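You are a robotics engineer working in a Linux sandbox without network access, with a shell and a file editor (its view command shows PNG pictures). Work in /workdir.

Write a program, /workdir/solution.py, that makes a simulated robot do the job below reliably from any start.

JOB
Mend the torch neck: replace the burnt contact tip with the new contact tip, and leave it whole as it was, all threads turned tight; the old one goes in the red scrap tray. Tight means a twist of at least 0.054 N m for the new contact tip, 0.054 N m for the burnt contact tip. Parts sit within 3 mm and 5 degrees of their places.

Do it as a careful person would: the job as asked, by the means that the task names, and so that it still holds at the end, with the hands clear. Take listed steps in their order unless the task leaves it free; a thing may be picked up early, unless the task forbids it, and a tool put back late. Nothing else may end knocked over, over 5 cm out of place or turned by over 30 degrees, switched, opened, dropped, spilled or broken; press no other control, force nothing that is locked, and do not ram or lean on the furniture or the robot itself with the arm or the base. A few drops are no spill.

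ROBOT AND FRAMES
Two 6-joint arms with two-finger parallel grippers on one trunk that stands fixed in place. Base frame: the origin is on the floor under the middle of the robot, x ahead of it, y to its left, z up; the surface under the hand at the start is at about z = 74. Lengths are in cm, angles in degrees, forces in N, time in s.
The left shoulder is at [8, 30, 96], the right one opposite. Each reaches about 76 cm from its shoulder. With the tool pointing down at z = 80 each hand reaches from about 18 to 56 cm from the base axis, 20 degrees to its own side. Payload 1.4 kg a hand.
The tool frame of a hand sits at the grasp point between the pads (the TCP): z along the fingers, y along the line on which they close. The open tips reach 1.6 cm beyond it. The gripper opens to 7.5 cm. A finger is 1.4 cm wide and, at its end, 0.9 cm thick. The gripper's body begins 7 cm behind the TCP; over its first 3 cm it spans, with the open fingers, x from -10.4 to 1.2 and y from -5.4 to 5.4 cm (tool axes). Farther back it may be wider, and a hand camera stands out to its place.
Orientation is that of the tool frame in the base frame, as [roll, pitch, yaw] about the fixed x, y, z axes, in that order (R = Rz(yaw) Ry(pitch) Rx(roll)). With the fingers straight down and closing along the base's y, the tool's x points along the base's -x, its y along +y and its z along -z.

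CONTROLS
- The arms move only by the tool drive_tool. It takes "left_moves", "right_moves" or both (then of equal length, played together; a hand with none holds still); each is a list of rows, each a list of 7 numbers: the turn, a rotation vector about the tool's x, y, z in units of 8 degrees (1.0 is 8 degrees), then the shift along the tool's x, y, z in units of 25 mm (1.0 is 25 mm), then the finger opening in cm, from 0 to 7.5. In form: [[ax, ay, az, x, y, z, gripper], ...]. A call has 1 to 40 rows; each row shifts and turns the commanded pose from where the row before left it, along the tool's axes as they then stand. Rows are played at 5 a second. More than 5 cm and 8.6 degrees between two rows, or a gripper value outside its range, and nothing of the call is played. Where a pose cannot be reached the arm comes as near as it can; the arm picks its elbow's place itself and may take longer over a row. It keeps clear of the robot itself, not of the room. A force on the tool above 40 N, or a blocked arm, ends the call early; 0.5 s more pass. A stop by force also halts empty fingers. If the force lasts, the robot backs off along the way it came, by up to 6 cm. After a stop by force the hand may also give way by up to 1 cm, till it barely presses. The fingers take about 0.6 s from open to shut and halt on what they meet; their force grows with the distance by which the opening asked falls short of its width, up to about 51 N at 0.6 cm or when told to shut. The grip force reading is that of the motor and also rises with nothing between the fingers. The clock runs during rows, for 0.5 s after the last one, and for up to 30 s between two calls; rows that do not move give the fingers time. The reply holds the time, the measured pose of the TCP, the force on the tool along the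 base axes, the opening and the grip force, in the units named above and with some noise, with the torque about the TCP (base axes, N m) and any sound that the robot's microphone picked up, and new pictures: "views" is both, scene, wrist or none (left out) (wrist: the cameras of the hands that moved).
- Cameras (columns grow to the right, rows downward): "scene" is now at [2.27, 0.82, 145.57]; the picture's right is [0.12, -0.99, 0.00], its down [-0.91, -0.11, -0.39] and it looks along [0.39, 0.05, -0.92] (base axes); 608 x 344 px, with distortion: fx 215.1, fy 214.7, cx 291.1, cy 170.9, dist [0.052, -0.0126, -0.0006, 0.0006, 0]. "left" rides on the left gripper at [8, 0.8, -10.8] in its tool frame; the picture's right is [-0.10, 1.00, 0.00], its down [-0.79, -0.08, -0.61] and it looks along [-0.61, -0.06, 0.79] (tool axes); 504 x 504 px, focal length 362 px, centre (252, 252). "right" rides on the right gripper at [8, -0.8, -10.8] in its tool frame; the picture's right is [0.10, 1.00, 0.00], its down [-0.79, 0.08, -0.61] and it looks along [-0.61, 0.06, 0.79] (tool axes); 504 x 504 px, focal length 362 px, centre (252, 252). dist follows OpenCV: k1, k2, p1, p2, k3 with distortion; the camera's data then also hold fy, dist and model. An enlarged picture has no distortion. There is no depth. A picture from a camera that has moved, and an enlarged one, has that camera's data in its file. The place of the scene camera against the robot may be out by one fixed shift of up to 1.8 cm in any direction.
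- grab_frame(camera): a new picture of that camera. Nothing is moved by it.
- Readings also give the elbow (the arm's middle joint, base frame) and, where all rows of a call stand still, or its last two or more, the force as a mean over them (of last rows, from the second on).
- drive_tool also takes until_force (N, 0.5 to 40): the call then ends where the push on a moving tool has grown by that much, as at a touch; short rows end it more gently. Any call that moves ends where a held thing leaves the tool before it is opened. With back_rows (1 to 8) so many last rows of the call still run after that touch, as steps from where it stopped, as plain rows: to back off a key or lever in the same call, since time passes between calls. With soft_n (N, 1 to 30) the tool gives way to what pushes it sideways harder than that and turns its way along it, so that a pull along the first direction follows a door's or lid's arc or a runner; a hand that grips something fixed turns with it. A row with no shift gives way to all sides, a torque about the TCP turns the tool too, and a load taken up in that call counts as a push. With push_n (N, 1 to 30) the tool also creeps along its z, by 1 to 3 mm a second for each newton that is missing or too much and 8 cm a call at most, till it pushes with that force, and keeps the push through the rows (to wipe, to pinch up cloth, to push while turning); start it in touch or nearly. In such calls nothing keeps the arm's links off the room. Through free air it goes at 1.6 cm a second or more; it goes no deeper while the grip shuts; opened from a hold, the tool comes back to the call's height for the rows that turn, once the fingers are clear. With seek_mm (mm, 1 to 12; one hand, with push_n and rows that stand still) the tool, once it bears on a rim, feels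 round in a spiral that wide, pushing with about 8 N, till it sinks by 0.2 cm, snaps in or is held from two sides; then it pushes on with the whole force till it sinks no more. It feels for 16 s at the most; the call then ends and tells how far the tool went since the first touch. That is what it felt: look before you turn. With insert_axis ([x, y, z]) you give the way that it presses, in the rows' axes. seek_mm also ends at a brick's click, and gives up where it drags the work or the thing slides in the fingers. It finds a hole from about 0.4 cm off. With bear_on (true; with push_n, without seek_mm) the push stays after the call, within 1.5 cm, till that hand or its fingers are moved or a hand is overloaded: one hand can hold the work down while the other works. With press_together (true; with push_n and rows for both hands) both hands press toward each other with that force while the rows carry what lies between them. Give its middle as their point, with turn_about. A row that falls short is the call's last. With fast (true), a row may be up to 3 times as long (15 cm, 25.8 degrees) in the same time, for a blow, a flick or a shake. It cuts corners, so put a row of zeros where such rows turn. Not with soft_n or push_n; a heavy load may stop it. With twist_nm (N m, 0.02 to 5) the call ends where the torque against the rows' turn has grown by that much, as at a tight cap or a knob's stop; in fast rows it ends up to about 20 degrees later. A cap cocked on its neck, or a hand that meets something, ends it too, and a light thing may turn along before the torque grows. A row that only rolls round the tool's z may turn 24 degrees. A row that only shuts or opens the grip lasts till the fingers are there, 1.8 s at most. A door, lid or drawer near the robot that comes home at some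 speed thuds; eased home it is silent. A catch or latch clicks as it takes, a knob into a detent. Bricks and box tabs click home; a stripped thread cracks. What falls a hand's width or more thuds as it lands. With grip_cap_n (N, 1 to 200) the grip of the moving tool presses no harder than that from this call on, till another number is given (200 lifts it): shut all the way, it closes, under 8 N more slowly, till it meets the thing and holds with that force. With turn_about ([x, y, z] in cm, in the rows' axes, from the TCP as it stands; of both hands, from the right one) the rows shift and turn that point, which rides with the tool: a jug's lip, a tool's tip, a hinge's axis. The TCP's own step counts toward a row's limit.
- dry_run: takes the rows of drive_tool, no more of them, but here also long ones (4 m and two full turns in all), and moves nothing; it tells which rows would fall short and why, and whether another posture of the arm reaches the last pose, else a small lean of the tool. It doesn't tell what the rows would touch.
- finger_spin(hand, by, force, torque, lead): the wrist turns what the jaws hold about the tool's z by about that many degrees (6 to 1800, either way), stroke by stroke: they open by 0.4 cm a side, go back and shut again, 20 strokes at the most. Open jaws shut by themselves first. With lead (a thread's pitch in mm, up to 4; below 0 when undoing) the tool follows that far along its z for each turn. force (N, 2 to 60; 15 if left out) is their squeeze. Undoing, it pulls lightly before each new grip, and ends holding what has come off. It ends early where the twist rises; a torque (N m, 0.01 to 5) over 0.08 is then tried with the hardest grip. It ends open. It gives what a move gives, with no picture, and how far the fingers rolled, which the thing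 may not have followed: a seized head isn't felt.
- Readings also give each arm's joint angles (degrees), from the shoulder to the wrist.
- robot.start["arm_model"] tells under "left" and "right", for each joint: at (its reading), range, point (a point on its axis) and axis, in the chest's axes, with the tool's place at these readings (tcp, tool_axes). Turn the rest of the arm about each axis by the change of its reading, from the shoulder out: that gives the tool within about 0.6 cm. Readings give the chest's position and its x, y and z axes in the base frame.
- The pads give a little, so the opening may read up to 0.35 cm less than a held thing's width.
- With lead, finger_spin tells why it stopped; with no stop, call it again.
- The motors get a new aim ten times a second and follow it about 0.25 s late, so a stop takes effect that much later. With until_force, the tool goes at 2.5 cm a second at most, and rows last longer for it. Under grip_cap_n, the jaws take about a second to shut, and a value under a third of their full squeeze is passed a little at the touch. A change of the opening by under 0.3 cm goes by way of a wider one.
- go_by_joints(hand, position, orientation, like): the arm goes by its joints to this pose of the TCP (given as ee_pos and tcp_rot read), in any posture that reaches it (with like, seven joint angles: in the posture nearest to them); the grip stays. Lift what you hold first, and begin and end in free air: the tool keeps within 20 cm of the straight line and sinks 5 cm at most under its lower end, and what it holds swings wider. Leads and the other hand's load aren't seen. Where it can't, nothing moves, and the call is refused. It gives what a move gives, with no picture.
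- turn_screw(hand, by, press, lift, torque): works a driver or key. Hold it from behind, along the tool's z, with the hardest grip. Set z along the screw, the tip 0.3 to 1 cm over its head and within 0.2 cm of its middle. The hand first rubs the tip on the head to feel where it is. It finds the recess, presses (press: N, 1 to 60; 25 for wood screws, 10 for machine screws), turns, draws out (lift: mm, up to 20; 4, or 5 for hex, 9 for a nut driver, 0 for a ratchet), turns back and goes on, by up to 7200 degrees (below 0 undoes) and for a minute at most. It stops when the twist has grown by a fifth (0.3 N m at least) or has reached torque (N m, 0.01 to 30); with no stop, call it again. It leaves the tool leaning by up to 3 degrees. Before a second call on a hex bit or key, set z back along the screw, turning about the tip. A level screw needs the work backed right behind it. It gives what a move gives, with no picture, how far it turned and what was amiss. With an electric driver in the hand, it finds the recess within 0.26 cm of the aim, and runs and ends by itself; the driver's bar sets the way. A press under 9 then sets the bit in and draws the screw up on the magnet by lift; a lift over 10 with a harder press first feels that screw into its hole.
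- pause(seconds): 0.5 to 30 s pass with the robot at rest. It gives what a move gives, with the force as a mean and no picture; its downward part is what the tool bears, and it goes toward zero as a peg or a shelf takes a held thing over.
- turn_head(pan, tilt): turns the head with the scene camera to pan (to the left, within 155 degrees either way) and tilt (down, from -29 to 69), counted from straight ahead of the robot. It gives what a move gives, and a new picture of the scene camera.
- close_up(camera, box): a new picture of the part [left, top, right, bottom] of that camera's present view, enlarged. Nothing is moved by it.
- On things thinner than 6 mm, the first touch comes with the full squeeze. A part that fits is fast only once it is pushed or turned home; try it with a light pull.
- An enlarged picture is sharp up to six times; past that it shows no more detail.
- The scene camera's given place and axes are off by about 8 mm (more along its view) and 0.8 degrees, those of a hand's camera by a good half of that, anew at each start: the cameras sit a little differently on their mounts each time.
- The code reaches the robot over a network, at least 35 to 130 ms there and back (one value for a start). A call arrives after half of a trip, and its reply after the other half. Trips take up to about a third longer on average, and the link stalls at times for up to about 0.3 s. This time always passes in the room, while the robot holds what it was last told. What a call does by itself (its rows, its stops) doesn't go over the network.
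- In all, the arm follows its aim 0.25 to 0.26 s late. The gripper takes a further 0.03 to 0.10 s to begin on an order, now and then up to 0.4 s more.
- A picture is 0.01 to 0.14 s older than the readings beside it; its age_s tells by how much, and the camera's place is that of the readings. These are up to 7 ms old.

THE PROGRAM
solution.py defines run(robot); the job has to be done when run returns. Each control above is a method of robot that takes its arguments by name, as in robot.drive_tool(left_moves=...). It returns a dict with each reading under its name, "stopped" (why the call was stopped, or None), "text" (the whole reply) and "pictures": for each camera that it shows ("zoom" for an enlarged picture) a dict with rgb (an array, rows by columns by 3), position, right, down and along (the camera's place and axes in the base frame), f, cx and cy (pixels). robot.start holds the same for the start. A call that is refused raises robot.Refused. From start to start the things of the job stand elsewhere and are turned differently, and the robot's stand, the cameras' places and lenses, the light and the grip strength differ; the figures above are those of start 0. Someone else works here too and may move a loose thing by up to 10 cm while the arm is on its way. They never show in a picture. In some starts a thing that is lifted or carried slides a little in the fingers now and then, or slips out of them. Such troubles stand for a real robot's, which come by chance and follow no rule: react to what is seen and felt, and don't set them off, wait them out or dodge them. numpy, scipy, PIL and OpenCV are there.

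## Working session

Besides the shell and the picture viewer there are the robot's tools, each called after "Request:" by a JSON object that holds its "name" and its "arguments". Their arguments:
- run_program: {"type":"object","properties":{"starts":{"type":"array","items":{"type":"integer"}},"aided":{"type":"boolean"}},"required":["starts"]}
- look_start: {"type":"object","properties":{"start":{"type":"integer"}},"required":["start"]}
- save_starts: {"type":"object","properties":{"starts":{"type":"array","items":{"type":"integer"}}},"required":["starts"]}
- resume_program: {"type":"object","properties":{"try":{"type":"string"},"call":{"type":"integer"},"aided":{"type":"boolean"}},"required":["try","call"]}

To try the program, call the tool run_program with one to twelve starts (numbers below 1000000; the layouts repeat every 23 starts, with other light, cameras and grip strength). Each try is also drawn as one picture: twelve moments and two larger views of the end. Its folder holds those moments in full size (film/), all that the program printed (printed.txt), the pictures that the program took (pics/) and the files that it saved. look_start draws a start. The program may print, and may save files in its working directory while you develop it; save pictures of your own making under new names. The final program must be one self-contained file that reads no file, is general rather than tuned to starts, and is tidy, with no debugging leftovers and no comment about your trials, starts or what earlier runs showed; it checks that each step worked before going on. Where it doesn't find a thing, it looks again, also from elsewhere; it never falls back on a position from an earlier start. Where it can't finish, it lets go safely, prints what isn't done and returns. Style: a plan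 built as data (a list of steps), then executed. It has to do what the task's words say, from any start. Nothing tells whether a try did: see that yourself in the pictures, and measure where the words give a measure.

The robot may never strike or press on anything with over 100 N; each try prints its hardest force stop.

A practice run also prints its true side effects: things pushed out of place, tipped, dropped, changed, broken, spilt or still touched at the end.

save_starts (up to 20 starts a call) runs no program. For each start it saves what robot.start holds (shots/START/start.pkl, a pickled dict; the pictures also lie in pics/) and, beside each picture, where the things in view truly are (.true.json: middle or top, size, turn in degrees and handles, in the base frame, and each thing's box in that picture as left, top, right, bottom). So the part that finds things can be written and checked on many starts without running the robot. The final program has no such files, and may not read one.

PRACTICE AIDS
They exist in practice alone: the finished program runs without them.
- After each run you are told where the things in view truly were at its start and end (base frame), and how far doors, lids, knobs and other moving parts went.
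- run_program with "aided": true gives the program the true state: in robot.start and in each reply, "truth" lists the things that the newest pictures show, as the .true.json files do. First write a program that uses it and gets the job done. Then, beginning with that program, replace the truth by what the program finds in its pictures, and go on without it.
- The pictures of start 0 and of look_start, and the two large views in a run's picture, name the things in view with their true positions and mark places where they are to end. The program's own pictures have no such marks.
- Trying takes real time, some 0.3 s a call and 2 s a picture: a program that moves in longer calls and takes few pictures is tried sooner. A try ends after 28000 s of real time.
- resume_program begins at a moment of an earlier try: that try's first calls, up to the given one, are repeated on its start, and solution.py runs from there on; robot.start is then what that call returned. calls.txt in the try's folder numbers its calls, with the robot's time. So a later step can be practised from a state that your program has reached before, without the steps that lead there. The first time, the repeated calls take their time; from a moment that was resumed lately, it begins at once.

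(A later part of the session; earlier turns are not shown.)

```bash
cd /workdir; ls; wc -l src/*.py; cat tools/build.sh; cat src/a_base.py src/dbg.py src/b_arm.py
```

```text
__pycache__
log.txt
pics
runs
shots
solution.py
src
start0
tmp
tools
  116 src/a_base.py
  285 src/b_arm.py
  231 src/c_fit.py
  196 src/d_eye.py
   58 src/dbg.py
  359 src/e_hand.py
  521 src/f_job.py
   22 src/x_dry.py
    6 src/z_dev.py
 1794 total
#!/bin/bash
# build.sh file... : dev build with debug hooks
cd /workdir; cat src/a_base.py src/dbg.py src/b_arm.py src/c_fit.py src/d_eye.py $(ls src/e_hand.py src/f_job.py 2>/dev/null) "$@" > solution.py; python3 -m py_compile solution.py
import collections
import functools
import itertools
import math

import cv2
import numpy as np
from scipy.ndimage import gaussian_filter1d
from scipy.optimize import least_squares
from scipy.spatial.transform import Rotation

UP = np.array([0.0, 0.0, 1.0])
TABLE = 74.0


class Trouble(Exception):
    """A step did not work out."""


# ---------------------------------------------------------------- geometry

def unit(v):
    return v / np.linalg.norm(v, axis=-1, keepdims=True)


def turn(vector):
    """Rotation matrix of a rotation vector in radians."""
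    return cv2.Rodrigues(np.array(vector, float))[0]


def turn_vector(matrix):
    return Rotation.from_matrix(matrix).as_rotvec()


def pose(rotation, position):
    out = np.eye(4)
    out[:3, :3], out[:3, 3] = rotation, position
    return out


def apply(frame, points):
    return np.asarray(points) @ frame[:3, :3].T + frame[:3, 3]


def shifted(frame, shift):
    return pose(frame[:3, :3], frame[:3, 3] + shift)


def swung(frame, pivot, vector):
    """The frame turned about a point of the room."""
    rotation = turn(vector)
    return pose(rotation @ frame[:3, :3], pivot + rotation @ (frame[:3, 3] - pivot))


def blend(a, b, share):
    rotation = a[:3, :3] @ turn(share * turn_vector(a[:3, :3].T @ b[:3, :3]))
    return pose(rotation, a[:3, 3] + share * (b[:3, 3] - a[:3, 3]))


def heading(yaw):
    return np.array([math.cos(math.radians(yaw)), math.sin(math.radians(yaw)), 0.0])


def yaw_of(vector):
    return math.degrees(math.atan2(vector[1], vector[0]))


def wrapped(degrees):
    return (degrees + 180) % 360 - 180


def flat_pose(point, yaw):
    """A frame that lies on the bench."""
    return pose(turn(UP * math.radians(yaw)), [point[0], point[1], TABLE])


def backed(tool, distance):
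    return shifted(tool, -distance * tool[:3, 2])


def tool_pose(point, yaw, lean, held=(0.0, 0.0, 0.0)):
    """Fingers down, leaning toward yaw, with the tool's point `held` at `point`."""
    rotation = turn(UP * math.radians(yaw)) @ turn([0, -math.radians(lean), 0]) @ np.diag([-1.0, 1.0, -1.0])
    return pose(rotation, np.asarray(point) - rotation @ held)


def angle(a, b):
    return math.degrees(math.acos(np.clip(unit(a) @ unit(b), -1, 1)))


def camera_pose(picture):
    axes = np.array([picture["right"], picture["down"], picture["along"]]).T
    return pose(Rotation.from_matrix(axes).as_matrix(), picture["position"])


def pixel(picture, points):
    """Array indices (column, row) of points given in the camera's frame."""
    flat = points[..., :2] / points[..., 2:]
    k = picture.get("dist", (0, 0))
    r2 = (flat ** 2).sum(-1, keepdims=True)
    flat = flat * (1 + k[0] * r2 + k[1] * r2 ** 2)
    return flat * [picture["f"], picture.get("fy", picture["f"])] + [picture["cx"] - 0.5, picture["cy"] - 0.5]


def ray(picture, pixels):
    """Directions (z = 1) in the camera's frame of pixels of an undistorted picture."""
    flat = (np.asarray(pixels, float) + 0.5 - [picture["cx"], picture["cy"]]) / picture["f"]
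    return np.concatenate([flat, np.ones_like(flat[..., :1])], -1)


def ground(picture, pixels, level):
    """Where the rays of pixels meet a level plane."""
    camera = picture["camera"]
    rays = ray(picture, pixels) @ camera[:3, :3].T
    return camera[:3, 3] + rays * (level - camera[2, 3]) / np.minimum(rays[..., 2:], -1e-3)


import pickle, atexit
np.set_printoptions(precision=2, suppress=True, linewidth=180)
LOG = []
LOGF = open("log.txt", "w")
def log(*a):
    print(*a, file=LOGF, flush=True)
def dump():
    pickle.dump(LOG, open("log.pkl", "wb"))
def note(kind, **k):
    arm = k.pop("arm", None)
    if arm is not None:
        k.update(side=arm.side, q=arm.q.copy(), slack=arm.slack.copy(), errors=arm.errors.copy(), opening=arm.opening, camera=arm.camera(), eye=arm.eye(), t=arm.reply["t"])
    for n in list(k):
        if isinstance(k[n], Sighting): k[n] = (k[n].origin, k[n].axis, k[n].quality)
        if isinstance(k[n], Shape): k[n] = [a for a, b in globals().items() if b is k[n]][0]
    if "picture" in k:
        k["picture"] = dict(k["picture"]); k["picture"]["rgb"] = cv2.imencode(".png", k["picture"]["rgb"], [cv2.IMWRITE_PNG_COMPRESSION, 1])[1]
    if "what" in k: k["what"] = str(k["what"])
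    k["kind"] = kind; k["call"] = CALLS[0]; LOG.append(k)
    if kind == "sight":
        f = Sighting(*k["found"]); w = f.moved(k["camera"]); h = f.moved(k["eye"])
        log(f"#{CALLS[0]} t{k['t']:.0f} sight {k['shape']} q{f.quality:.2f} s{k['score']:.2f} room", w.origin, np.degrees(w.axis[:2]).round(1), "tool", h.origin, np.degrees(h.axis[:2]).round(1))
    elif kind == "calibrate":
        log("calibrate", k["errors"], "rms %.2f" % np.sqrt(np.mean(k["rest"] ** 2)))
    elif kind == "finger":
        log("finger", k["opening"], k["ray"], np.array(k["widths"]))
    else:
        log(f"#{CALLS[0]} t{CALLS[1]:.0f}", kind, *[f"{a}={b}" for a, b in k.items() if a not in ("kind", "call", "picture", "q", "slack", "errors", "camera", "eye", "side")])
CALLS = [0, 0]
SEEN = {}
def watch(things):
    for t in things:
        if "centre" in t and ("tip" in t["name"] or "nozzle" in t["name"] or "tray" in t["name"]):
            now = np.r_[t["centre"], t["tilt"] / 10]
            if t["name"] not in SEEN or np.abs(now - SEEN[t["name"]]).max() > 0.15:
                SEEN[t["name"]] = now; log(f"#{CALLS[0]}   TRUE", t["name"], t["centre"], "tilt", t["tilt"], "yaw", t["yaw"])
class Spy:
    def __init__(s, robot):
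        s._r = robot; s.start = robot.start; s.Refused = robot.Refused
    def __getattr__(s, name):
        f = getattr(s._r, name)
        def g(**k):
            r = f(**k); CALLS[0] += 1; CALLS[1] = r.get("t", CALLS[1])
            if r.get("truth"): watch(r["truth"])
            if name not in ("close_up", "grab_frame"):
                odd = [l for l in r["text"].split("\n") if not l.startswith(("t:", "left_", "right_", "chest", "head", "right joints", "left joints"))]
                LOG.append(dict(kind="call", call=CALLS[0], name=name, args=k, reply={a: b for a, b in r.items() if a not in ("pictures", "text", "truth")}))
                if odd or r["stopped"]: log(f"#{CALLS[0]} !!", name, r["stopped"], odd)
            return r
        return g
def state(arm, tag=""):
    T = arm.tool()
    log(f"#{CALLS[0]} t{arm.reply['t']:.0f} {tag}", T[:3, 3], "lag", (arm.q - arm.aim).round(1) if arm.aim is not None else None, "f", arm.force, "m", arm.moment, "o", arm.opening, arm.reply[arm.side + "_grasp_force"])
def truth(r, name):
    for t in r.get("truth", []):
        if t["name"] == name and "centre" in t: return np.array(t["centre"])


# ---------------------------------------------------------------- the arm

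JOINTS = [0, 1, 3, 4, 5, 6]
FRICTION = np.array([0.4, 1.7, 1.05, 1.1, 1.05, 0.8])    # degrees by which a moving joint trails its aim
SCATTER = np.array([0.12, 0.3, 0.25, 0.2, 0.18, 0.18])   # degrees by which a short move misses
PLAY = np.array([0.17, 0, 0, 0, 0, 0])                   # degrees of backlash to either side
# Errors that are calibrated: joint zeros, sag, camera shift, camera turn, shift of the whole arm.
ERROR_SIZE = np.array([2.0] * 6 + [1.5] * 3 + [0.45] * 3 + [0.5] * 3 + [2.0, 2.0, 0.1])
HAND_CORNERS = np.array([(-10.4, y, z) for y in (-5.4, 0, 5.4) for z in (-6.5, -10)]
                        + [(1.2, -5.4, -8), (1.2, 5.4, -8), (10.3, 0, -12), (0, 0, 1.6), (-7.9, 0, -18), (-4.4, 0, -26)])


class Arm:
    """One arm: its kinematics, the calibration of its errors, and moves that make up for friction."""

    def __init__(self, robot, side):
        self.robot, self.side = robot, side
        model = robot.start["arm_model"][side]
        chest = np.array(robot.start["chest position"])
        self.zero = np.array(model["at"])[JOINTS]
        self.limits = np.array(model["range"])[JOINTS]
        self.points = np.array(model["point"])[JOINTS] + chest
        self.axes = unit(np.array(model["axis"])[JOINTS])
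        self.home = pose(Rotation.from_matrix(np.array(model["tool_axes"]).T).as_matrix(), model["tcp"] + chest)
        self.mount = np.linalg.inv(self.home) @ camera_pose(robot.start["pictures"][side])
        self.errors = np.zeros(len(ERROR_SIZE))
        self.lag = np.array([FRICTION, FRICTION])
        self.slack = np.zeros(6)
        self.q = self.zero.copy()
        self.aim = None
        self.grip = 7.5
        self.cast = 1.0
        self.read(robot.start)

    # -- kinematics

    def chain(self, q):
        """Tool pose and Jacobian (per radian) for joint angles."""
        rotation, shift, axes, points = np.eye(3), np.zeros(3), np.empty((6, 3)), np.empty((6, 3))
        for j in range(6):
            axes[j], points[j] = rotation @ self.axes[j], rotation @ self.points[j] + shift
            step = turn(axes[j] * math.radians(q[j] - self.zero[j]))
            rotation, shift = step @ rotation, points[j] + step @ (shift - points[j])
        tool = pose(rotation, shift) @ self.home
        return tool, np.vstack([np.cross(axes, tool[:3, 3] - points).T, axes.T])

    def invert(self, tool, seed):
        """Joint angles near the seed for a tool pose, or None."""
        q, weight = np.array(seed, float), np.array([1, 1, 1, 20, 20, 20.0])
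        for _ in range(30):
            now, jacobian = self.chain(q)
            miss = np.r_[tool[:3, 3] - now[:3, 3], turn_vector(tool[:3, :3] @ now[:3, :3].T)] * weight
            if np.linalg.norm(miss) < 1e-3:
                return q
            jacobian = jacobian * weight[:, None]
            step = np.degrees(np.linalg.solve(jacobian.T @ jacobian + 0.05 * np.eye(6), jacobian.T @ miss))
            q += step * min(1, 20 / np.abs(step).max())
        return None

    def levers(self, q):
        """How much the hand's weight loads the three pitch joints."""
        tool, jacobian = self.chain(q)
        arm = tool[:3, :3] @ [-4.0, 0.0, -11.0]
        return -(jacobian[2] + np.cross(jacobian[3:].T, arm)[:, 2])[1:4] / 30

    def bias(self, q, slack, errors=None):
        """True joint angles less their readings."""
        errors = self.errors if errors is None else errors
        return errors[:6] + np.r_[0, errors[6:9] * self.levers(q), 0, 0] - slack

    def tool(self, q=None, slack=None, errors=None):
        """Where the tool truly is."""
        q, slack = self.q if q is None else q, self.slack if slack is None else slack
        errors = self.errors if errors is None else errors
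        return shifted(self.chain(q + self.bias(q, slack, errors))[0], errors[15:])

    def eye(self, errors=None):
        """The hand camera's true pose in the tool's frame."""
        errors = self.errors if errors is None else errors
        return pose(turn(np.radians(errors[12:15])) @ self.mount[:3, :3], self.mount[:3, 3] + errors[9:12])

    def camera(self):
        return self.tool() @ self.eye()

    def bearing(self, point):
        return yaw_of(point - self.errors[15:] - self.points[0])

    def reach(self, point):
        return np.linalg.norm((point - self.points[0])[:2])

    def seed(self, tool):
        """Joint angles from which the search for a pose converges."""
        bearing = self.bearing(tool[:3, 3])
        roll = wrapped(yaw_of(tool[:3, 1]) - 90 - bearing)
        return np.array([bearing * self.axes[0][2], 25, 90, 55, 90, roll * self.axes[5][2]])

    def solve(self, tool, seed=None, margin=3.0):
        """Readings at which the tool truly has this pose, well inside the joints' ranges, or None."""
        true = self.invert(shifted(tool, -self.errors[15:]), self.seed(tool) if seed is None else seed)
        if true is None:
            return None
        q = true - self.bias(true, self.slack)
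        q = true - self.bias(q, self.slack)
        inside = (q > self.limits[:, 0] + margin).all() and (q < self.limits[:, 1] - margin).all()
        return q if inside and q[2] > 26 + 2 * margin and self.body_gap(q) > margin - 1.5 else None

    def body_gap(self, q):
        """How far the hand is from the robot's stand, its trunk and the arm's own foot."""
        corners = apply(self.chain(q)[0], HAND_CORNERS)
        x, y, z = corners.T
        foot = np.linalg.norm((corners - self.points[0])[:, :2], axis=1)
        return min(np.maximum(x - 17, z - 90).min(), np.maximum(x - 16.5, np.abs(y) - 15).min(), foot.min() - 8.5, 80 - q[2] / 2)

    # -- talking to the robot

    def read(self, reply):
        side = self.side
        rough = np.array(reply[side + "_joint angles"])[JOINTS]
        rotation = Rotation.from_euler("xyz", reply[side + "_tcp_rot"], degrees=True).as_matrix()
        fine = self.invert(pose(rotation, reply[side + "_ee_pos"]), rough)
        q = rough if fine is None or np.abs(fine - rough).max() > 1 else fine
        self.slack = np.clip(self.slack + q - self.q, -PLAY, PLAY)
        self.q, self.reply = q, reply
        self.opening = reply[side + "_opening"]
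        self.force = np.array(reply[side + "_force"])
        self.moment = np.array(reply[side + "_moment"])

    def anchor(self):
        """Make the commanded pose a known one: the pose that the hand has now."""
        q = np.clip(self.q, self.limits[:, 0] + 1, self.limits[:, 1] - 1)
        tool = self.chain(q)[0]
        euler = Rotation.from_matrix(tool[:3, :3]).as_euler("xyz", degrees=True)
        self.read(self.robot.go_by_joints(hand=self.side, position=tool[:3, 3].tolist(), orientation=euler.tolist()))
        self.aim = q

    def send(self, aims, grip=None, **options):
        """Play joint aims as rows."""
        if self.aim is None:
            self.anchor()
        grips = np.broadcast_to(self.grip if grip is None else grip, len(aims))
        rows, last = [], self.aim
        for aim, opening in zip(aims, grips):
            aim = np.clip(aim, self.limits[:, 0] + 0.5, self.limits[:, 1] - 0.5)
            for count in itertools.count(1):
                tools = [self.chain(last + (aim - last) * k / count)[0] for k in range(count + 1)]
                steps = [np.linalg.inv(a) @ b for a, b in zip(tools, tools[1:])]
                part = np.array([np.r_[np.degrees(turn_vector(s[:3, :3])) / 8, s[:3, 3] / 2.5, opening] for s in steps])
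                if np.linalg.norm(part[:, :3], axis=1).max() < 1.05 and np.linalg.norm(part[:, 3:6], axis=1).max() < 1.9:
                    break
            rows += part.tolist()
            last = aim
        self.aim, self.grip = last, float(grips[-1])
        for first in range(0, len(rows), 40):
            self.drive(rows[first:first + 40], **options)

    def drive(self, rows, **options):
        reply = self.robot.drive_tool(**{self.side + "_moves": rows}, **options)
        self.read(reply)
        if reply["stopped"] or "out of reach" in reply["text"]:
            self.aim = None
            raise Trouble("the %s arm stopped: %s" % (self.side, reply["stopped"] or "out of reach"))

    # -- moves

    def led(self, path):
        """Aims that make the joints follow a path of joint angles in spite of their friction."""
        aims, last, way = [], self.q, np.zeros(6)
        moving = np.ptp([last] + path, axis=0) > 0.7 * SCATTER
        for q in path:
            way = np.clip(way + (q - last) / 0.06, -1, 1) * moving
            aims.append(q + way * np.where(way > 0, self.lag[0], self.lag[1]))
            last = q
        return aims

    def follow(self, path, grip=None, **options):
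        """Run along a path of joint angles and come to rest at its end."""
        aims = self.led(path)
        self.send(aims + [aims[-1]] * 2 + [path[-1]], grip, **options)

    def trace(self, tools):
        """Joint angles along a row of true tool poses."""
        path = [self.q]
        for tool in tools:
            path.append(self.solve(tool, path[-1], margin=0.5))
            if path[-1] is None:
                raise Trouble("a place is out of the %s arm's reach" % self.side)
        return path[1:]

    def line(self, target, step=1.0):
        """Joint angles along the straight way to a true tool pose."""
        start = self.tool()
        far = np.linalg.norm(target[:3, 3] - start[:3, 3])
        swing = np.degrees(np.linalg.norm(turn_vector(start[:3, :3].T @ target[:3, :3])))
        count = max(1, math.ceil(far / step), math.ceil(swing / 4))
        return self.trace(blend(start, target, k / count) for k in range(1, count + 1))

    def arc(self, start, pivot, degrees, rise=0.0):
        """Joint angles for a turn about an upright axis."""
        count = max(1, math.ceil(abs(degrees) / 5))
        shares = np.arange(1, count + 1) / count
        return self.trace(shifted(swung(start, pivot, UP * math.radians(degrees * s)), UP * rise * s) for s in shares)

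    def sweep(self, q, start=None):
        """Joint angles on the direct way between two postures."""
        start = self.q if start is None else start
        far = np.linalg.norm(self.chain(q)[0][:3, 3] - self.chain(start)[0][:3, 3])
        count = max(1, math.ceil(np.abs((q - start) / [4, 4, 5, 5, 5, 7]).max()), math.ceil(far / 2))
        return [start + (q - start) * k / count for k in range(1, count + 1)]

    def slide(self, target, step=1.0, grip=None):
        self.follow(self.line(target, step), grip)

    def miss(self, target, point, tolerance):
        """How far a point of the tool and the tool's attitude are from a target, in units of
        the tolerance (tool x, tool y, height, tilt, yaw), and how the joints change that."""
        now, jacobian = self.tool(), self.chain(self.q)[1]
        across = unit(now[:3, 1] * [1, 1, 0])
        scale = np.zeros((6, 6))
        scale[:3, :3] = np.array([np.cross(UP, across), across, UP]) / np.array(tolerance[:3])[:, None]
        scale[3:, 3:] = np.diag(1 / np.radians([tolerance[3], tolerance[3], tolerance[4]]))
        jacobian[:3] += np.cross(jacobian[3:].T, now[:3, :3] @ point).T
        miss = np.r_[apply(target, point) - apply(now, point), turn_vector(target[:3, :3] @ now[:3, :3].T)]
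        return scale @ miss, scale @ jacobian * math.pi / 180

    def nudge(self, miss, jacobian):
        """Move those joints that are likely to leave the least miss, and learn their friction.
        Returns whether any move promised a gain."""
        best, step = 0.8 * (miss ** 2).sum(), np.zeros(6)
        for count in range(1, 7):
            for chosen in map(list, itertools.combinations(range(6), count)):
                part = jacobian[:, chosen]
                change = np.linalg.solve(part.T @ part + 0.01 * np.eye(count), part.T @ miss)
                scatter = np.maximum(SCATTER[chosen], 1.6 * SCATTER[chosen] - np.abs(change))
                cost = ((miss - part @ change) ** 2).sum() + ((part * scatter) ** 2).sum()
                if cost < best:
                    best, step = cost, np.zeros(6)
                    step[chosen] = change
        if not step.any():
            return False
        way = np.sign(step)
        before, goal = self.q, self.q + step + np.abs(way) * (way * PLAY - self.slack)
        aim = goal + way * np.where(way > 0, self.lag[0], self.lag[1])
        self.send([aim] * 3 + [goal])
        for j in np.flatnonzero(way):
            row = int(way[j] < 0)
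            trailed = (aim[j] - self.q[j]) * way[j]
            moved = (self.q[j] - before[j]) * way[j] > 0.08
            lag = self.lag[row, j] + (0.4 * (trailed - self.lag[row, j]) if moved else 0.12)
            self.lag[row, j] = np.clip(lag, 0.4 * FRICTION[j], 1.8 * FRICTION[j])
        return True

    def settle(self, target, point, tolerance, tries=6):
        """Nudge the joints till the tool is within the tolerance of a target. Returns the miss that is left."""
        self.anchor()
        miss, jacobian = self.miss(target, point, tolerance)
        for _ in range(tries):
            if np.abs(miss).max() < 1 or not self.nudge(miss, jacobian):
                break
            miss, jacobian = self.miss(target, point, tolerance)
        note("settle", miss=miss * np.array(tolerance)[[0, 1, 2, 3, 3, 4]], tries=_)
        return np.abs(miss).max()

    def fingers(self, opening, rows=4, **options):
        """Set the opening with the arm at rest."""
        if self.aim is None:
            self.anchor()
        self.send([self.aim] * rows, opening, **options)

    # -- pictures

    def snap(self):
        picture = self.robot.grab_frame(camera=self.side)["pictures"][self.side]
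        self.cast = colour_cast(picture["rgb"])
        return dict(picture, camera=self.camera(), cast=self.cast)

    def zoom(self, points, border=12, most=6):
        """An enlarged picture that takes in these points, given in the hand camera's frame."""
        view = self.robot.start["pictures"][self.side]
        size, pixels = len(view["rgb"]), pixel(view, np.reshape(points, (-1, 3)))
        low, high = pixels.min(0), pixels.max(0)
        half = int(np.clip((high - low).max() / 2 + border, size / 2 / most, size / 2))
        x, y = np.clip((low + high) / 2, half, size - half).astype(int).tolist()
        reply = self.robot.close_up(camera=self.side, box=[x - half, y - half, x + half, y + half])
        return dict(reply["pictures"]["zoom"], camera=self.camera(), cast=self.cast)
```

```bash
cd /workdir; cat src/c_fit.py
```

```text
# ---------------------------------------------------------------- seeing turned parts

class Shape:
    """A turned part as (radius, height) outlines: its solid, and the edges and colour that show."""

    def __init__(self, solid, sides, rings, painted, middle):
        self.solid, self.sides, self.rings = np.array(solid), sides, rings
        self.painted, self.middle = np.array(painted), middle
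        self.radius, self.length = self.solid.max(0)

    def edges(self, origin, axis):
        """Points, tangents and outward marks of the edges that a camera at (0, 0, 0) sees."""
        height = -origin @ axis
        toward = -origin - height * axis
        distance = np.linalg.norm(toward)
        frame = np.array([toward / distance, np.cross(axis, toward / distance), axis])
        points, tangents = [], []
        for (r0, h0), (r1, h1), count in self.sides:
            slope = (r1 - r0) / (h1 - h0)
            cos = np.clip((r0 + slope * (height - h0)) / distance, -1, 1)
            share = (np.arange(count) + 0.5) / count
            for sin in np.sqrt(1 - cos ** 2) * np.array([1, -1]):
                radius = r0 + (r1 - r0) * share
                points.append(np.c_[radius * cos, radius * sin, h0 + (h1 - h0) * share])
                tangents.append(np.tile([slope * cos, slope * sin, 1], (count, 1)))
        for radius, level, count in self.rings:
            phase = (np.arange(count) + 0.5) * 2 * np.pi / count
            points.append(np.c_[radius * np.cos(phase), radius * np.sin(phase), np.full(count, level)])
            tangents.append(np.c_[-np.sin(phase), np.cos(phase), np.zeros(count)])
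        points, tangents = np.vstack(points), np.vstack(tangents)
        along = np.r_[np.arange(0.02, 0.6, 0.04), np.arange(0.6, 8, 0.15)]
        rays = points[:, None] + unit([distance, 0, height] - points)[:, None] * along[:, None]
        wall = np.interp(rays[..., 2], self.solid[:, 1], self.solid[:, 0], left=-1, right=-1)
        seen = ~(np.hypot(rays[..., 0], rays[..., 1]) < wall - 0.006).any(1)
        return origin + points @ frame, tangents @ frame, seen

    def hull(self, origin, axis, outline=None):
        """Circles of points round the part."""
        outline = self.solid if outline is None else outline
        x = unit(np.cross(axis, [0.3, 0.2, 0.9] if abs(axis[2]) < 0.8 else [1.0, 0, 0]))
        phase = np.linspace(0, 2 * np.pi, 24, endpoint=False)[:, None]
        circle = np.cos(phase) * x + np.sin(phase) * np.cross(axis, x)
        return origin + outline[:, 1, None, None] * axis + outline[:, 0, None, None] * circle

    def mask(self, picture, origin, axis, size, offset=(0, 0), outline=None):
        mask = np.zeros(size, np.uint8)
        circles = (pixel(picture, self.hull(origin, axis, self.painted if outline is None else outline)) + offset) * 16
        for a, b in zip(circles, circles[1:]):
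            cv2.fillConvexPoly(mask, cv2.convexHull(np.vstack([a, b]).astype(np.int32)), 1, shift=4)
        return mask


NECK = Shape(solid=[(1.236, -1.6), (1.24, 0), (1.24, 4.383), (0.694, 6.9)],
             sides=[((1.236, -1.45), (1.236, -0.1), 8), ((1.24, 0.1), (1.24, 4.383), 28), ((1.24, 4.383), (0.694, 6.9), 18)],
             rings=[(0.694, 6.9, 40), (0.465, 6.9, 40), (1.24, 0, 40), (1.236, -1.59, 40), (1.24, 1.515, 40)],
             painted=[(1.24, 0), (1.24, 4.383), (0.694, 6.9)], middle=3.5)
NOZZLE = Shape(NECK.solid[1:], NECK.sides[1:], NECK.rings[:3] + NECK.rings[4:], NECK.painted, 3.5)
HOLDER = Shape(solid=[(1.236, -1.6), (1.236, 0), (0.909, 0.001), (0.909, 1.07), (0.69, 1.526), (0.69, 3.136), (0.648, 3.195)],
               sides=[((1.236, -1.5), (1.236, -0.1), 14), ((0.909, 0.1), (0.909, 1.07), 10), ((0.909, 1.07), (0.69, 1.526), 3),
                      ((0.69, 1.6), (0.69, 3.1), 16)],
               rings=[(1.236, -1.6, 44), (1.236, 0, 30), (0.909, 0.002, 40), (0.69, 2.29, 30)],
               painted=[(0.909, 0), (0.909, 1.07), (0.69, 1.526), (0.69, 3.17)], middle=1.2)
MOUTH = Shape(HOLDER.solid, HOLDER.sides, HOLDER.rings + [(0.45, 3.196, 30), (0.69, 3.136, 36)], HOLDER.painted, 1.6)
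TIP = Shape(solid=[(0.38, 0), (0.38, 0.799), (0.588, 0.8), (0.588, 2.72), (0.236, 4.2)],
            sides=[((0.588, 0.9), (0.588, 2.72), 20), ((0.588, 2.72), (0.236, 4.2), 16)],
            rings=[(0.588, 0.8, 48), (0.06, 4.2, 12), (0.236, 4.2, 24)],
            painted=[(0.38, 0), (0.38, 0.799), (0.6, 0.8), (0.6, 2.7), (0.25, 4.2)], middle=2.4)


def balanced(picture):
    """The picture's colours with the cast taken out; most of what is seen is grey."""
    return cv2.GaussianBlur(picture["rgb"].astype(np.float32) / picture["cast"], (0, 0), 0.7)


def colour_cast(rgb):
    sample = rgb[::3, ::3].reshape(-1, 3).astype(np.float32)
    sample = sample[(sample.mean(1) > 50) & (sample.max(1) < 245)]
    return np.median(sample / sample.mean(1, keepdims=True), 0).astype(np.float32)


def ramp(x, low, high):
    return np.clip((x - low) / (high - low), 0, 1)


def warm(picture, low, high, strength=0.3):
    """How surely each pixel has a warm hue between low and high (0 is red, 1 is yellow)."""
    red, green, blue = cv2.split(balanced(picture))
    hue = (green - blue) / np.maximum(red - blue, 1)
    return ramp((red - blue) / (red + 12), strength - 0.1, strength + 0.1) * ramp(hue, low - 0.05, low + 0.05) * ramp(-hue, -high - 0.05, -high + 0.05)


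def copper(picture):
    return warm(picture, 0.15, 0.56)


def brass(picture):
    return warm(picture, 0.55, 0.9)


def tray_red(picture):
    return warm(picture, -0.2, 0.15, 0.45)


def plate_blue(picture):
    red, _, blue = cv2.split(balanced(picture))
    return ramp((blue - red) / (blue + 12), 0.2, 0.36)


def sooty(picture):
    brightness = balanced(picture).max(2)
    return ramp(-brightness / np.percentile(brightness, 70), -0.62, -0.48) * (1 - tray_red(picture)) * (1 - plate_blue(picture))


def blobs(colour, gap=1):
    """The pixels (column, row) of each patch of a colour; patches less than `gap` apart count as one."""
    mask = (colour > 0.5).astype(np.uint8)
    labels = cv2.connectedComponents(cv2.dilate(mask, np.ones((gap, gap), np.uint8)))[1] * mask
    sizes = np.bincount(labels.ravel())
    return [np.argwhere(labels == k)[:, ::-1] for k in range(1, len(sizes)) if sizes[k] > 25]


def match(shape, picture, colour, origin, axis, reach):
    """Shift a part's expected outline onto the colour in the picture. Returns its origin and a score."""
    best, pad = (origin, -1.0), 160
    padded = cv2.copyMakeBorder(colour.astype(np.float32), pad, pad, pad, pad, cv2.BORDER_CONSTANT)
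    centre = origin + shape.middle * axis
    for scale in (1.0, 0.93, 1.07):
        place = centre * scale - shape.middle * axis
        outline = pixel(picture, shape.hull(place, axis, shape.painted)).reshape(-1, 2)
        rim = max(2, int(0.2 * shape.painted[:, 0].max() * 2 * picture["f"] / centre[2]))
        corner = np.floor(outline.min(0)).astype(int) - rim - 1
        size = np.ceil(outline.max(0)).astype(int) + rim + 1 - corner
        if centre[2] < 3 or (size >= np.array(padded.shape[::-1])).any():
            continue
        inside = shape.mask(picture, place, axis, size[::-1], -corner)
        around = cv2.dilate(inside, cv2.getStructuringElement(cv2.MORPH_ELLIPSE, (2 * rim + 1,) * 2)) - inside
        score = cv2.matchTemplate(padded, (inside / inside.sum() - 0.8 * around / around.sum()).astype(np.float32), cv2.TM_CCORR)
        rows, columns = np.indices(score.shape)
        shift = np.stack([columns, rows], -1) - pad - corner
        away = np.linalg.norm(shift, axis=-1) / (reach * picture["f"] / centre[2])
        at = np.unravel_index(np.argmax(np.where(away < 1, score - 0.1 * away ** 2, -9)), score.shape)
        if away[at] < 1 and score[at] > best[1]:
            found = ray(picture, pixel(picture, centre) + shift[at]) * centre[2] * scale
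            best = (found - shape.middle * axis, float(score[at]))
    return best


def nearest_edges(image, pixels, normals, reach):
    """Offset along each normal of the likeliest edge, and its strength."""
    along = np.arange(-reach - 3, reach + 3.01, 0.5)
    profile = 0
    for side in (-1.5, 0, 1.5):
        at = (pixels[:, None] + normals[:, None] * along[:, None] + side * (normals[:, None, ::-1] * [1, -1])).astype(np.float32)
        profile = profile + cv2.remap(image, at[..., 0], at[..., 1], cv2.INTER_LINEAR, borderMode=cv2.BORDER_REPLICATE) / 3
    slope = 2 * np.linalg.norm(gaussian_filter1d(profile, max(1.6, reach / 3), axis=1, order=1), axis=2)
    peak = (slope >= np.roll(slope, 1, 1)) & (slope > np.roll(slope, -1, 1)) & (np.abs(along) <= reach)
    score = np.where(peak, np.sqrt(slope) * np.exp(-0.75 * (along / reach) ** 2), 0)
    rows, at = np.arange(len(pixels)), np.clip(score.argmax(1), 1, len(along) - 2)
    before, top, after = slope[rows, at - 1], slope[rows, at], slope[rows, at + 1]
    offset = along[at] + 0.5 * np.clip(0.5 * (before - after) / np.minimum(before - 2 * top + after, -1e-6), -1, 1)
    return offset, np.where(score.max(1) > 0, top, 0)


class Sighting:
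    """A part's pose in a camera's frame, and the share of its edges that were found there."""

    def __init__(self, origin, axis, quality=0.0):
        self.origin, self.axis, self.quality = origin, axis, quality

    def moved(self, frame):
        return Sighting(apply(frame, self.origin), frame[:3, :3] @ self.axis, self.quality)

    def at(self, height):
        return self.origin + height * self.axis

    def frame(self):
        """A frame with its z along the axis and its y as near as can be to the outer frame's y."""
        x = np.cross([0, 1, 0], self.axis)
        x = unit(x if np.linalg.norm(x) > 0.1 else np.cross(UP, self.axis))
        return pose(np.c_[x, np.cross(self.axis, x), self.axis], self.origin)

    def standing(self):
        return self.axis[2] > 0.7


def fit_edges(shape, picture, image, origin, axis, expected, doubt, hidden, reaches):
    """Pull a part's edges onto those of the picture; `doubt` (degrees) ties its axis to the expected one."""
    size = np.array(image.shape[1::-1])
    quality = 0.0
    for reach in reaches:
        points, tangents, seen = shape.edges(origin, axis)
        pixels = pixel(picture, points)
        seen &= (pixels > 4).all(1) & (pixels < size - 5).all(1) & ~hidden(points)
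        if seen.sum() < 20:
            return Sighting(origin, axis, 0.0)
        points, tangents, pixels = points[seen], tangents[seen], pixels[seen]
        normals = unit(pixel(picture, points + 1e-3 * tangents) - pixels)[:, ::-1] * [-1, 1]
        offset, strength = nearest_edges(image, pixels, normals, reach)
        trust = np.minimum(1, strength / 5) * (strength > 1.2)
        centre = origin + shape.middle * axis
        push = np.c_[normals, -(normals * points[:, :2]).sum(1) / points[:, 2]] * picture["f"] / points[:, 2:]
        first = unit(np.cross(axis, centre))
        swings = np.array([first, np.cross(axis, first)])
        jacobian = np.c_[push, np.cross(points - centre, push) @ swings.T]
        noise = max(0.45, reach / 5)
        tie = np.diag([0.05, 0.05, 0.05, 0, 0]) + np.diag([0, 0, 0, 1, 1]) * (3 * noise / math.radians(doubt)) ** 2
        wanted = np.r_[0, 0, 0, swings @ np.cross(axis, expected)]
        step = np.zeros(5)
        for spread in (3, 2, 1, 1, 1):
            weight = trust / (1 + ((offset - jacobian @ step) / (noise * spread)) ** 2)
            step = np.linalg.solve(jacobian.T @ (jacobian * weight[:, None]) + tie, jacobian.T @ (weight * offset) + tie @ wanted)
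        axis = turn(step[3:] @ swings) @ axis
        origin = centre + step[:3] - shape.middle * axis
        quality = float(np.mean((strength > 1.2) * np.exp(-0.5 * ((offset - jacobian @ step) / 0.8) ** 2)))
    return Sighting(origin, axis, quality)


def fit(shape, picture, origin, axis, doubt, hidden):
    """The best of several edge fits that start round a guess."""
    red, green, blue = cv2.split(picture["rgb"].astype(np.float32))
    image = np.dstack([(red + green + blue) * 0.233, red - blue, (red + blue) / 2 - green])
    centre = origin + shape.middle * axis
    first = unit(np.cross(axis, centre))
    fits = []
    for scale, tilt, reach in [(1, 0, 5), (1, 0, 18), (1, 1, 10), (1, -1, 10), (0.96, 0, 10), (1.04, 0, 10)]:
        guess = turn(first * math.radians(tilt * min(doubt, 5))) @ axis
        reaches = [r for r in (18, 14, 10, 10, 7, 7, 5, 5, 3, 3, 2.5, 2.5) if r <= reach]
        fits.append(fit_edges(shape, picture, image, centre * scale - shape.middle * guess, guess, axis, doubt, hidden, reaches))
    return max(fits, key=lambda found: found.quality)
```

```bash
cd /workdir; cat src/d_eye.py
```

```text
def spot(shape, picture, colour):
    """Poses in the room, standing or lying on the bench, in which a part would explain a patch of its colour.
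    For each patch a list of them, the likeliest first; the quality is the overlap with the patch."""
    to_camera, patches = np.linalg.inv(picture["camera"]), []
    for blob in blobs(colour):
        middle, guesses = blob.mean(0), []
        for axis in [UP] + [heading(yaw) for yaw in range(0, 360, 6)]:
            level = TABLE + (shape.middle if axis[2] else shape.radius)
            guess = Sighting(ground(picture, middle, level) - shape.middle * axis, axis)
            seen = guess.moved(to_camera)
            span = shape.length * picture["f"] / max(seen.at(shape.middle)[2], 8)
            if np.ptp(blob, axis=0).max() > 1.4 * span or len(blob) < 0.05 * span ** 2:
                continue
            size = int(3 * span)
            mask = shape.mask(picture, seen.origin, seen.axis, (size, size), size / 2 - middle)
            if not mask.any():
                continue
            centre = np.argwhere(mask).mean(0)[::-1]
            columns, rows = np.clip(np.rint(blob - middle + centre), 0, size - 1).astype(int).T
            shared = mask[rows, columns].sum()
            origin = ground(picture, middle - centre + size / 2, level) - shape.middle * axis
            guesses.append(Sighting(origin, axis, shared / (len(blob) + mask.sum() - shared) + 0.1 * axis[2]))
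        if guesses:
            patches.append(sorted(guesses, key=lambda guess: -guess.quality))
    return patches


# ---------------------------------------------------------------- the bench

NECK_HEIGHT = 10.4     # of the nozzle's foot over the bench; the heights below are counted from that foot
MOUTH_HEIGHT = 3.2     # where the holder's threaded bore opens
SEAT_HEIGHT = 2.4      # the foot of a tip that is screwed home
TRAY_SIZE = np.array([6.5, 4.5, 2.8])
TRAY_FLOOR = 0.4
# Boxes (two corners, rounding) in a frame that has its origin under the neck and its x toward the clamp.
FIXTURE = [((2.3, -3.8, 0), (13.7, 3.8, 1.2), 0), ((6, -1.6, 0), (16, 1.6, 6), 0),
           ((0, -0.8, 2.8), (7, 0.8, 5.2), 0.7), ((-0.8, -0.8, 4), (0.8, 0.8, 9), 0.7),
           ((-1.25, -1.25, 8), (1.25, 1.25, 11.6), 1.1), ((-0.7, -0.7, 10), (0.7, 0.7, 13.7), 0.6),
           ((-18, -1.6, 0), (-10, 1.6, 0.8), 0), ((-16, -1.6, 0), (-12, 1.6, 1.4), 0)]
TRAY_WALLS = [((-6.5, -4.5, 0), (6.5, -3.9, 2.8), 0), ((-6.5, 3.9, 0), (6.5, 4.5, 2.8), 0),
              ((-6.5, -4.5, 0), (-5.9, 4.5, 2.8), 0), ((5.9, -4.5, 0), (6.5, 4.5, 2.8), 0)]
# The leaflet, in a frame at the lower edge of its large blue drawing: x up its slope, z out of its face.
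LEAFLET = [((-3, -12.5, -6), (30, 30, 0), 0)]
LEAFLET_SLOPE = 54
# The top view of the bench: its corner (x, y), the size of a cell, and the number of cells.
MAP_CORNER, MAP_CELL, MAP_CELLS = np.array([10.0, -48.0]), 0.25, (300, 384)


class Part:
    """A loose part. `place` is its pose in the room, or None while it is in the hand or lost."""

    def __init__(self, name, shape, colour, grip):
        self.name, self.shape, self.colour, self.grip = name, shape, colour, grip
        self.place = None
        self.mistaken = []    # places where the part seemed to be, but was not

    def middle(self):
        return self.place.at(self.shape.middle)

    def was_mistaken(self, place):
        return any(np.linalg.norm(place.origin - wrong) < 2.5 for wrong in self.mistaken)


def cell_of(points):
    cells = np.rint((np.asarray(points)[..., :2] - MAP_CORNER) / MAP_CELL).astype(int)
    return np.clip(cells, 0, np.subtract(MAP_CELLS, 1))


def top_view(picture, image, level):
    """An image laid onto a level plane, as a map of the bench; 0 where the picture does not reach."""
    cells = np.moveaxis(np.indices(MAP_CELLS), 0, -1) * MAP_CELL + MAP_CORNER
    points = apply(np.linalg.inv(picture["camera"]), np.dstack([cells, np.full(MAP_CELLS, level)]))
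    points[..., 2] = np.maximum(points[..., 2], 0.1)
    at = np.clip(pixel(picture, points), -9, 9999).astype(np.float32)
    return cv2.remap(image.astype(np.float32), at[..., 0], at[..., 1], cv2.INTER_LINEAR)


def rectangle(picture, blob, level):
    """Middle, length, width and yaw of the rectangle round a patch that lies at this level."""
    centre, (a, b), yaw = cv2.minAreaRect(ground(picture, blob, level)[:, :2].astype(np.float32))
    return np.r_[centre, level], max(a, b), min(a, b), yaw + (90 if b > a else 0)


class Bench:
    """What is known of the things on the bench, and how far points are from them."""

    def __init__(self):
        self.neck = self.fixture = self.tray = self.leaflet = None
        self.nozzle = Part("nozzle", NOZZLE, copper, 2.4)
        self.burnt = Part("burnt tip", TIP, sooty, 2.35)
        self.new = Part("new tip", TIP, copper, 2.35)
        self.parts = [self.nozzle, self.burnt, self.new]

    def on_neck(self, part):
        if part.place is None or part.place.origin[2] < self.neck[2] - 1.5:
            return False
        return np.linalg.norm((part.place.origin - self.neck)[:2]) < 0.8

    def in_tray(self, point):
        return self.tray is not None and (np.abs(apply(np.linalg.inv(self.tray), point)[:2]) < TRAY_SIZE[:2]).all()

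    def distances(self, points, skip=None):
        """How far each point is from the nearest thing; the bench top itself is left out."""
        solids = [(self.fixture, FIXTURE), (self.tray, TRAY_WALLS), (self.leaflet, LEAFLET)]
        for part in self.parts:
            if part.place is not None and part is not skip:
                r = part.shape.radius
                solids.append((part.place.frame(), [((-r, -r, -0.2), (r, r, part.shape.length + 0.1), 0.8 * r)]))
        nearest = np.full(len(points), np.inf)
        for frame, boxes in solids:
            if frame is not None:
                local = (points - frame[:3, 3]) @ frame[:3, :3]
                for low, high, rounding in boxes:
                    out = np.maximum(low - local, local - high) + rounding
                    far = np.sqrt((np.maximum(out, 0) ** 2).sum(1)) + np.minimum(out.max(1), 0) - rounding
                    nearest = np.minimum(nearest, far)
        return nearest

    # -- finding things in a picture

    def find_neck(self, picture):
        """The neck is where a copper nozzle stands over the end of a blue plate."""
        best, colour, to_camera = 0.35, copper(picture), np.linalg.inv(picture["camera"])
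        for blob in blobs(plate_blue(picture), 15):
            centre, length, width, yaw = rectangle(picture, blob, TABLE + 0.8)
            for way in (yaw, yaw + 180) if 9.5 < length < 12.5 and 2.8 < width < 8.7 else ():
                foot = centre - 8 * heading(way) + (NECK_HEIGHT - 0.8) * UP
                guess = Sighting(foot, UP).moved(to_camera)
                origin, score = match(NOZZLE, picture, colour, guess.origin, guess.axis, 3.0)
                score -= 0.1 * abs(width - 7.3)
                if score > best:
                    middle = pixel(picture, origin + NOZZLE.middle * guess.axis)
                    best, self.neck = score, ground(picture, middle, foot[2] + NOZZLE.middle) - NOZZLE.middle * UP
                    self.fixture = flat_pose(self.neck, way)
        note("neck", neck=self.neck, score=best)
        return self.neck is not None

    def find_leaflet(self, picture):
        """The leaflet shows by the nearest of the long blue strips in its drawings."""
        strips = [rectangle(picture, blob, TABLE + 2.3) for blob in blobs(plate_blue(picture))]
        strips = [s for s in strips if 11.5 < s[1] < 15.5 and 2.2 < s[2] < 5.5
                  and np.linalg.norm(apply(np.linalg.inv(self.fixture), s[0]) - [8, 0, 0]) > 7]
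        if strips:
            centre, _, width, yaw = min(strips, key=lambda strip: np.linalg.norm(strip[0][:2]))
            yaw += 90 if heading(yaw + 90) @ centre > 0 else -90
            slope = turn(UP * math.radians(yaw)) @ turn([0, -math.radians(LEAFLET_SLOPE), 0])
            self.leaflet = pose(slope, centre - width / 2 * heading(yaw))

    def find_tray(self, picture):
        """Lay the tray's outline over the red in the picture; what is dark may hide a part of it."""
        red = tray_red(picture)
        evidence = top_view(picture, red - (1 - red) * (1 - sooty(picture)), TABLE + 1.5)
        evidence = cv2.GaussianBlur(evidence, (0, 0), 0.7 / MAP_CELL)
        cells = (np.moveaxis(np.indices((65, 65)), 0, -1) - 32) * MAP_CELL
        best, tray = 0.4, None
        for yaw in range(0, 180, 5):
            inside = (np.abs(cells @ flat_pose(UP, yaw)[:2, :2]) < TRAY_SIZE[:2]).all(2).astype(np.float32)
            score = cv2.filter2D(evidence, -1, inside / inside.sum(), borderType=cv2.BORDER_CONSTANT)
            at = np.unravel_index(np.argmax(score), score.shape)
            if score[at] > best:
                best, tray = score[at], flat_pose(MAP_CORNER + np.array(at) * MAP_CELL, yaw)
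        note("tray", tray=tray if tray is None else np.r_[tray[:2, 3], yaw_of(tray[:3, 0])], score=best)
        self.tray = self.tray if tray is None else tray
        return tray is not None

    def candidates(self, part, picture, colour=None):
        """The patches of a picture that may be this part, loose on the bench; the likeliest first."""
        colour, patches = part.colour(picture) if colour is None else colour, []
        mounted = [(other.shape, other.place) for other in self.parts if self.on_neck(other)]
        for shape, place in [(HOLDER, Sighting(self.neck, UP))] + mounted:
            seen = place.moved(np.linalg.inv(picture["camera"]))
            if seen.at(shape.length)[2] > 3:
                mask = shape.mask(picture, seen.origin, seen.axis, colour.shape, outline=shape.solid)
                colour = colour * (1 - cv2.dilate(mask, np.ones((3, 3), np.uint8)))
        for guesses in spot(part.shape, picture, colour):
            middle = guesses[0].at(part.shape.middle)
            if self.leaflet is not None:
                x, y, z = apply(np.linalg.inv(self.leaflet), middle)
                if z < 0.3 and LEAFLET[0][0][1] < y < LEAFLET[0][1][1]:
                    continue
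            if guesses[0].quality > 0.4 and np.linalg.norm(middle - self.neck) < 40:
                patches.append(guesses)
        return sorted(patches, key=lambda guesses: -guesses[0].quality)

    def bare(self, picture):
        """A map of how far each place of the bench is from the nearest edge or thing."""
        rgb = cv2.GaussianBlur(balanced(picture), (0, 0), 0.8)
        grey = rgb.mean(2)
        slope = np.hypot(*np.gradient(np.log(grey + 10)))
        plain = (slope < 0.025) & (np.ptp(rgb, axis=2) < 0.2 * grey) & (grey > 0.55 * np.median(grey))
        labels = cv2.connectedComponents((top_view(picture, plain, TABLE) > 0.5).astype(np.uint8), connectivity=4)[1]
        near = labels[tuple(cell_of([self.neck + 10 * heading(yaw) for yaw in range(0, 360, 5)]).T)]
        bench = labels == np.bincount(near, near > 0).argmax()
        return cv2.distanceTransform(bench.astype(np.uint8), cv2.DIST_L2, 5) * MAP_CELL
```

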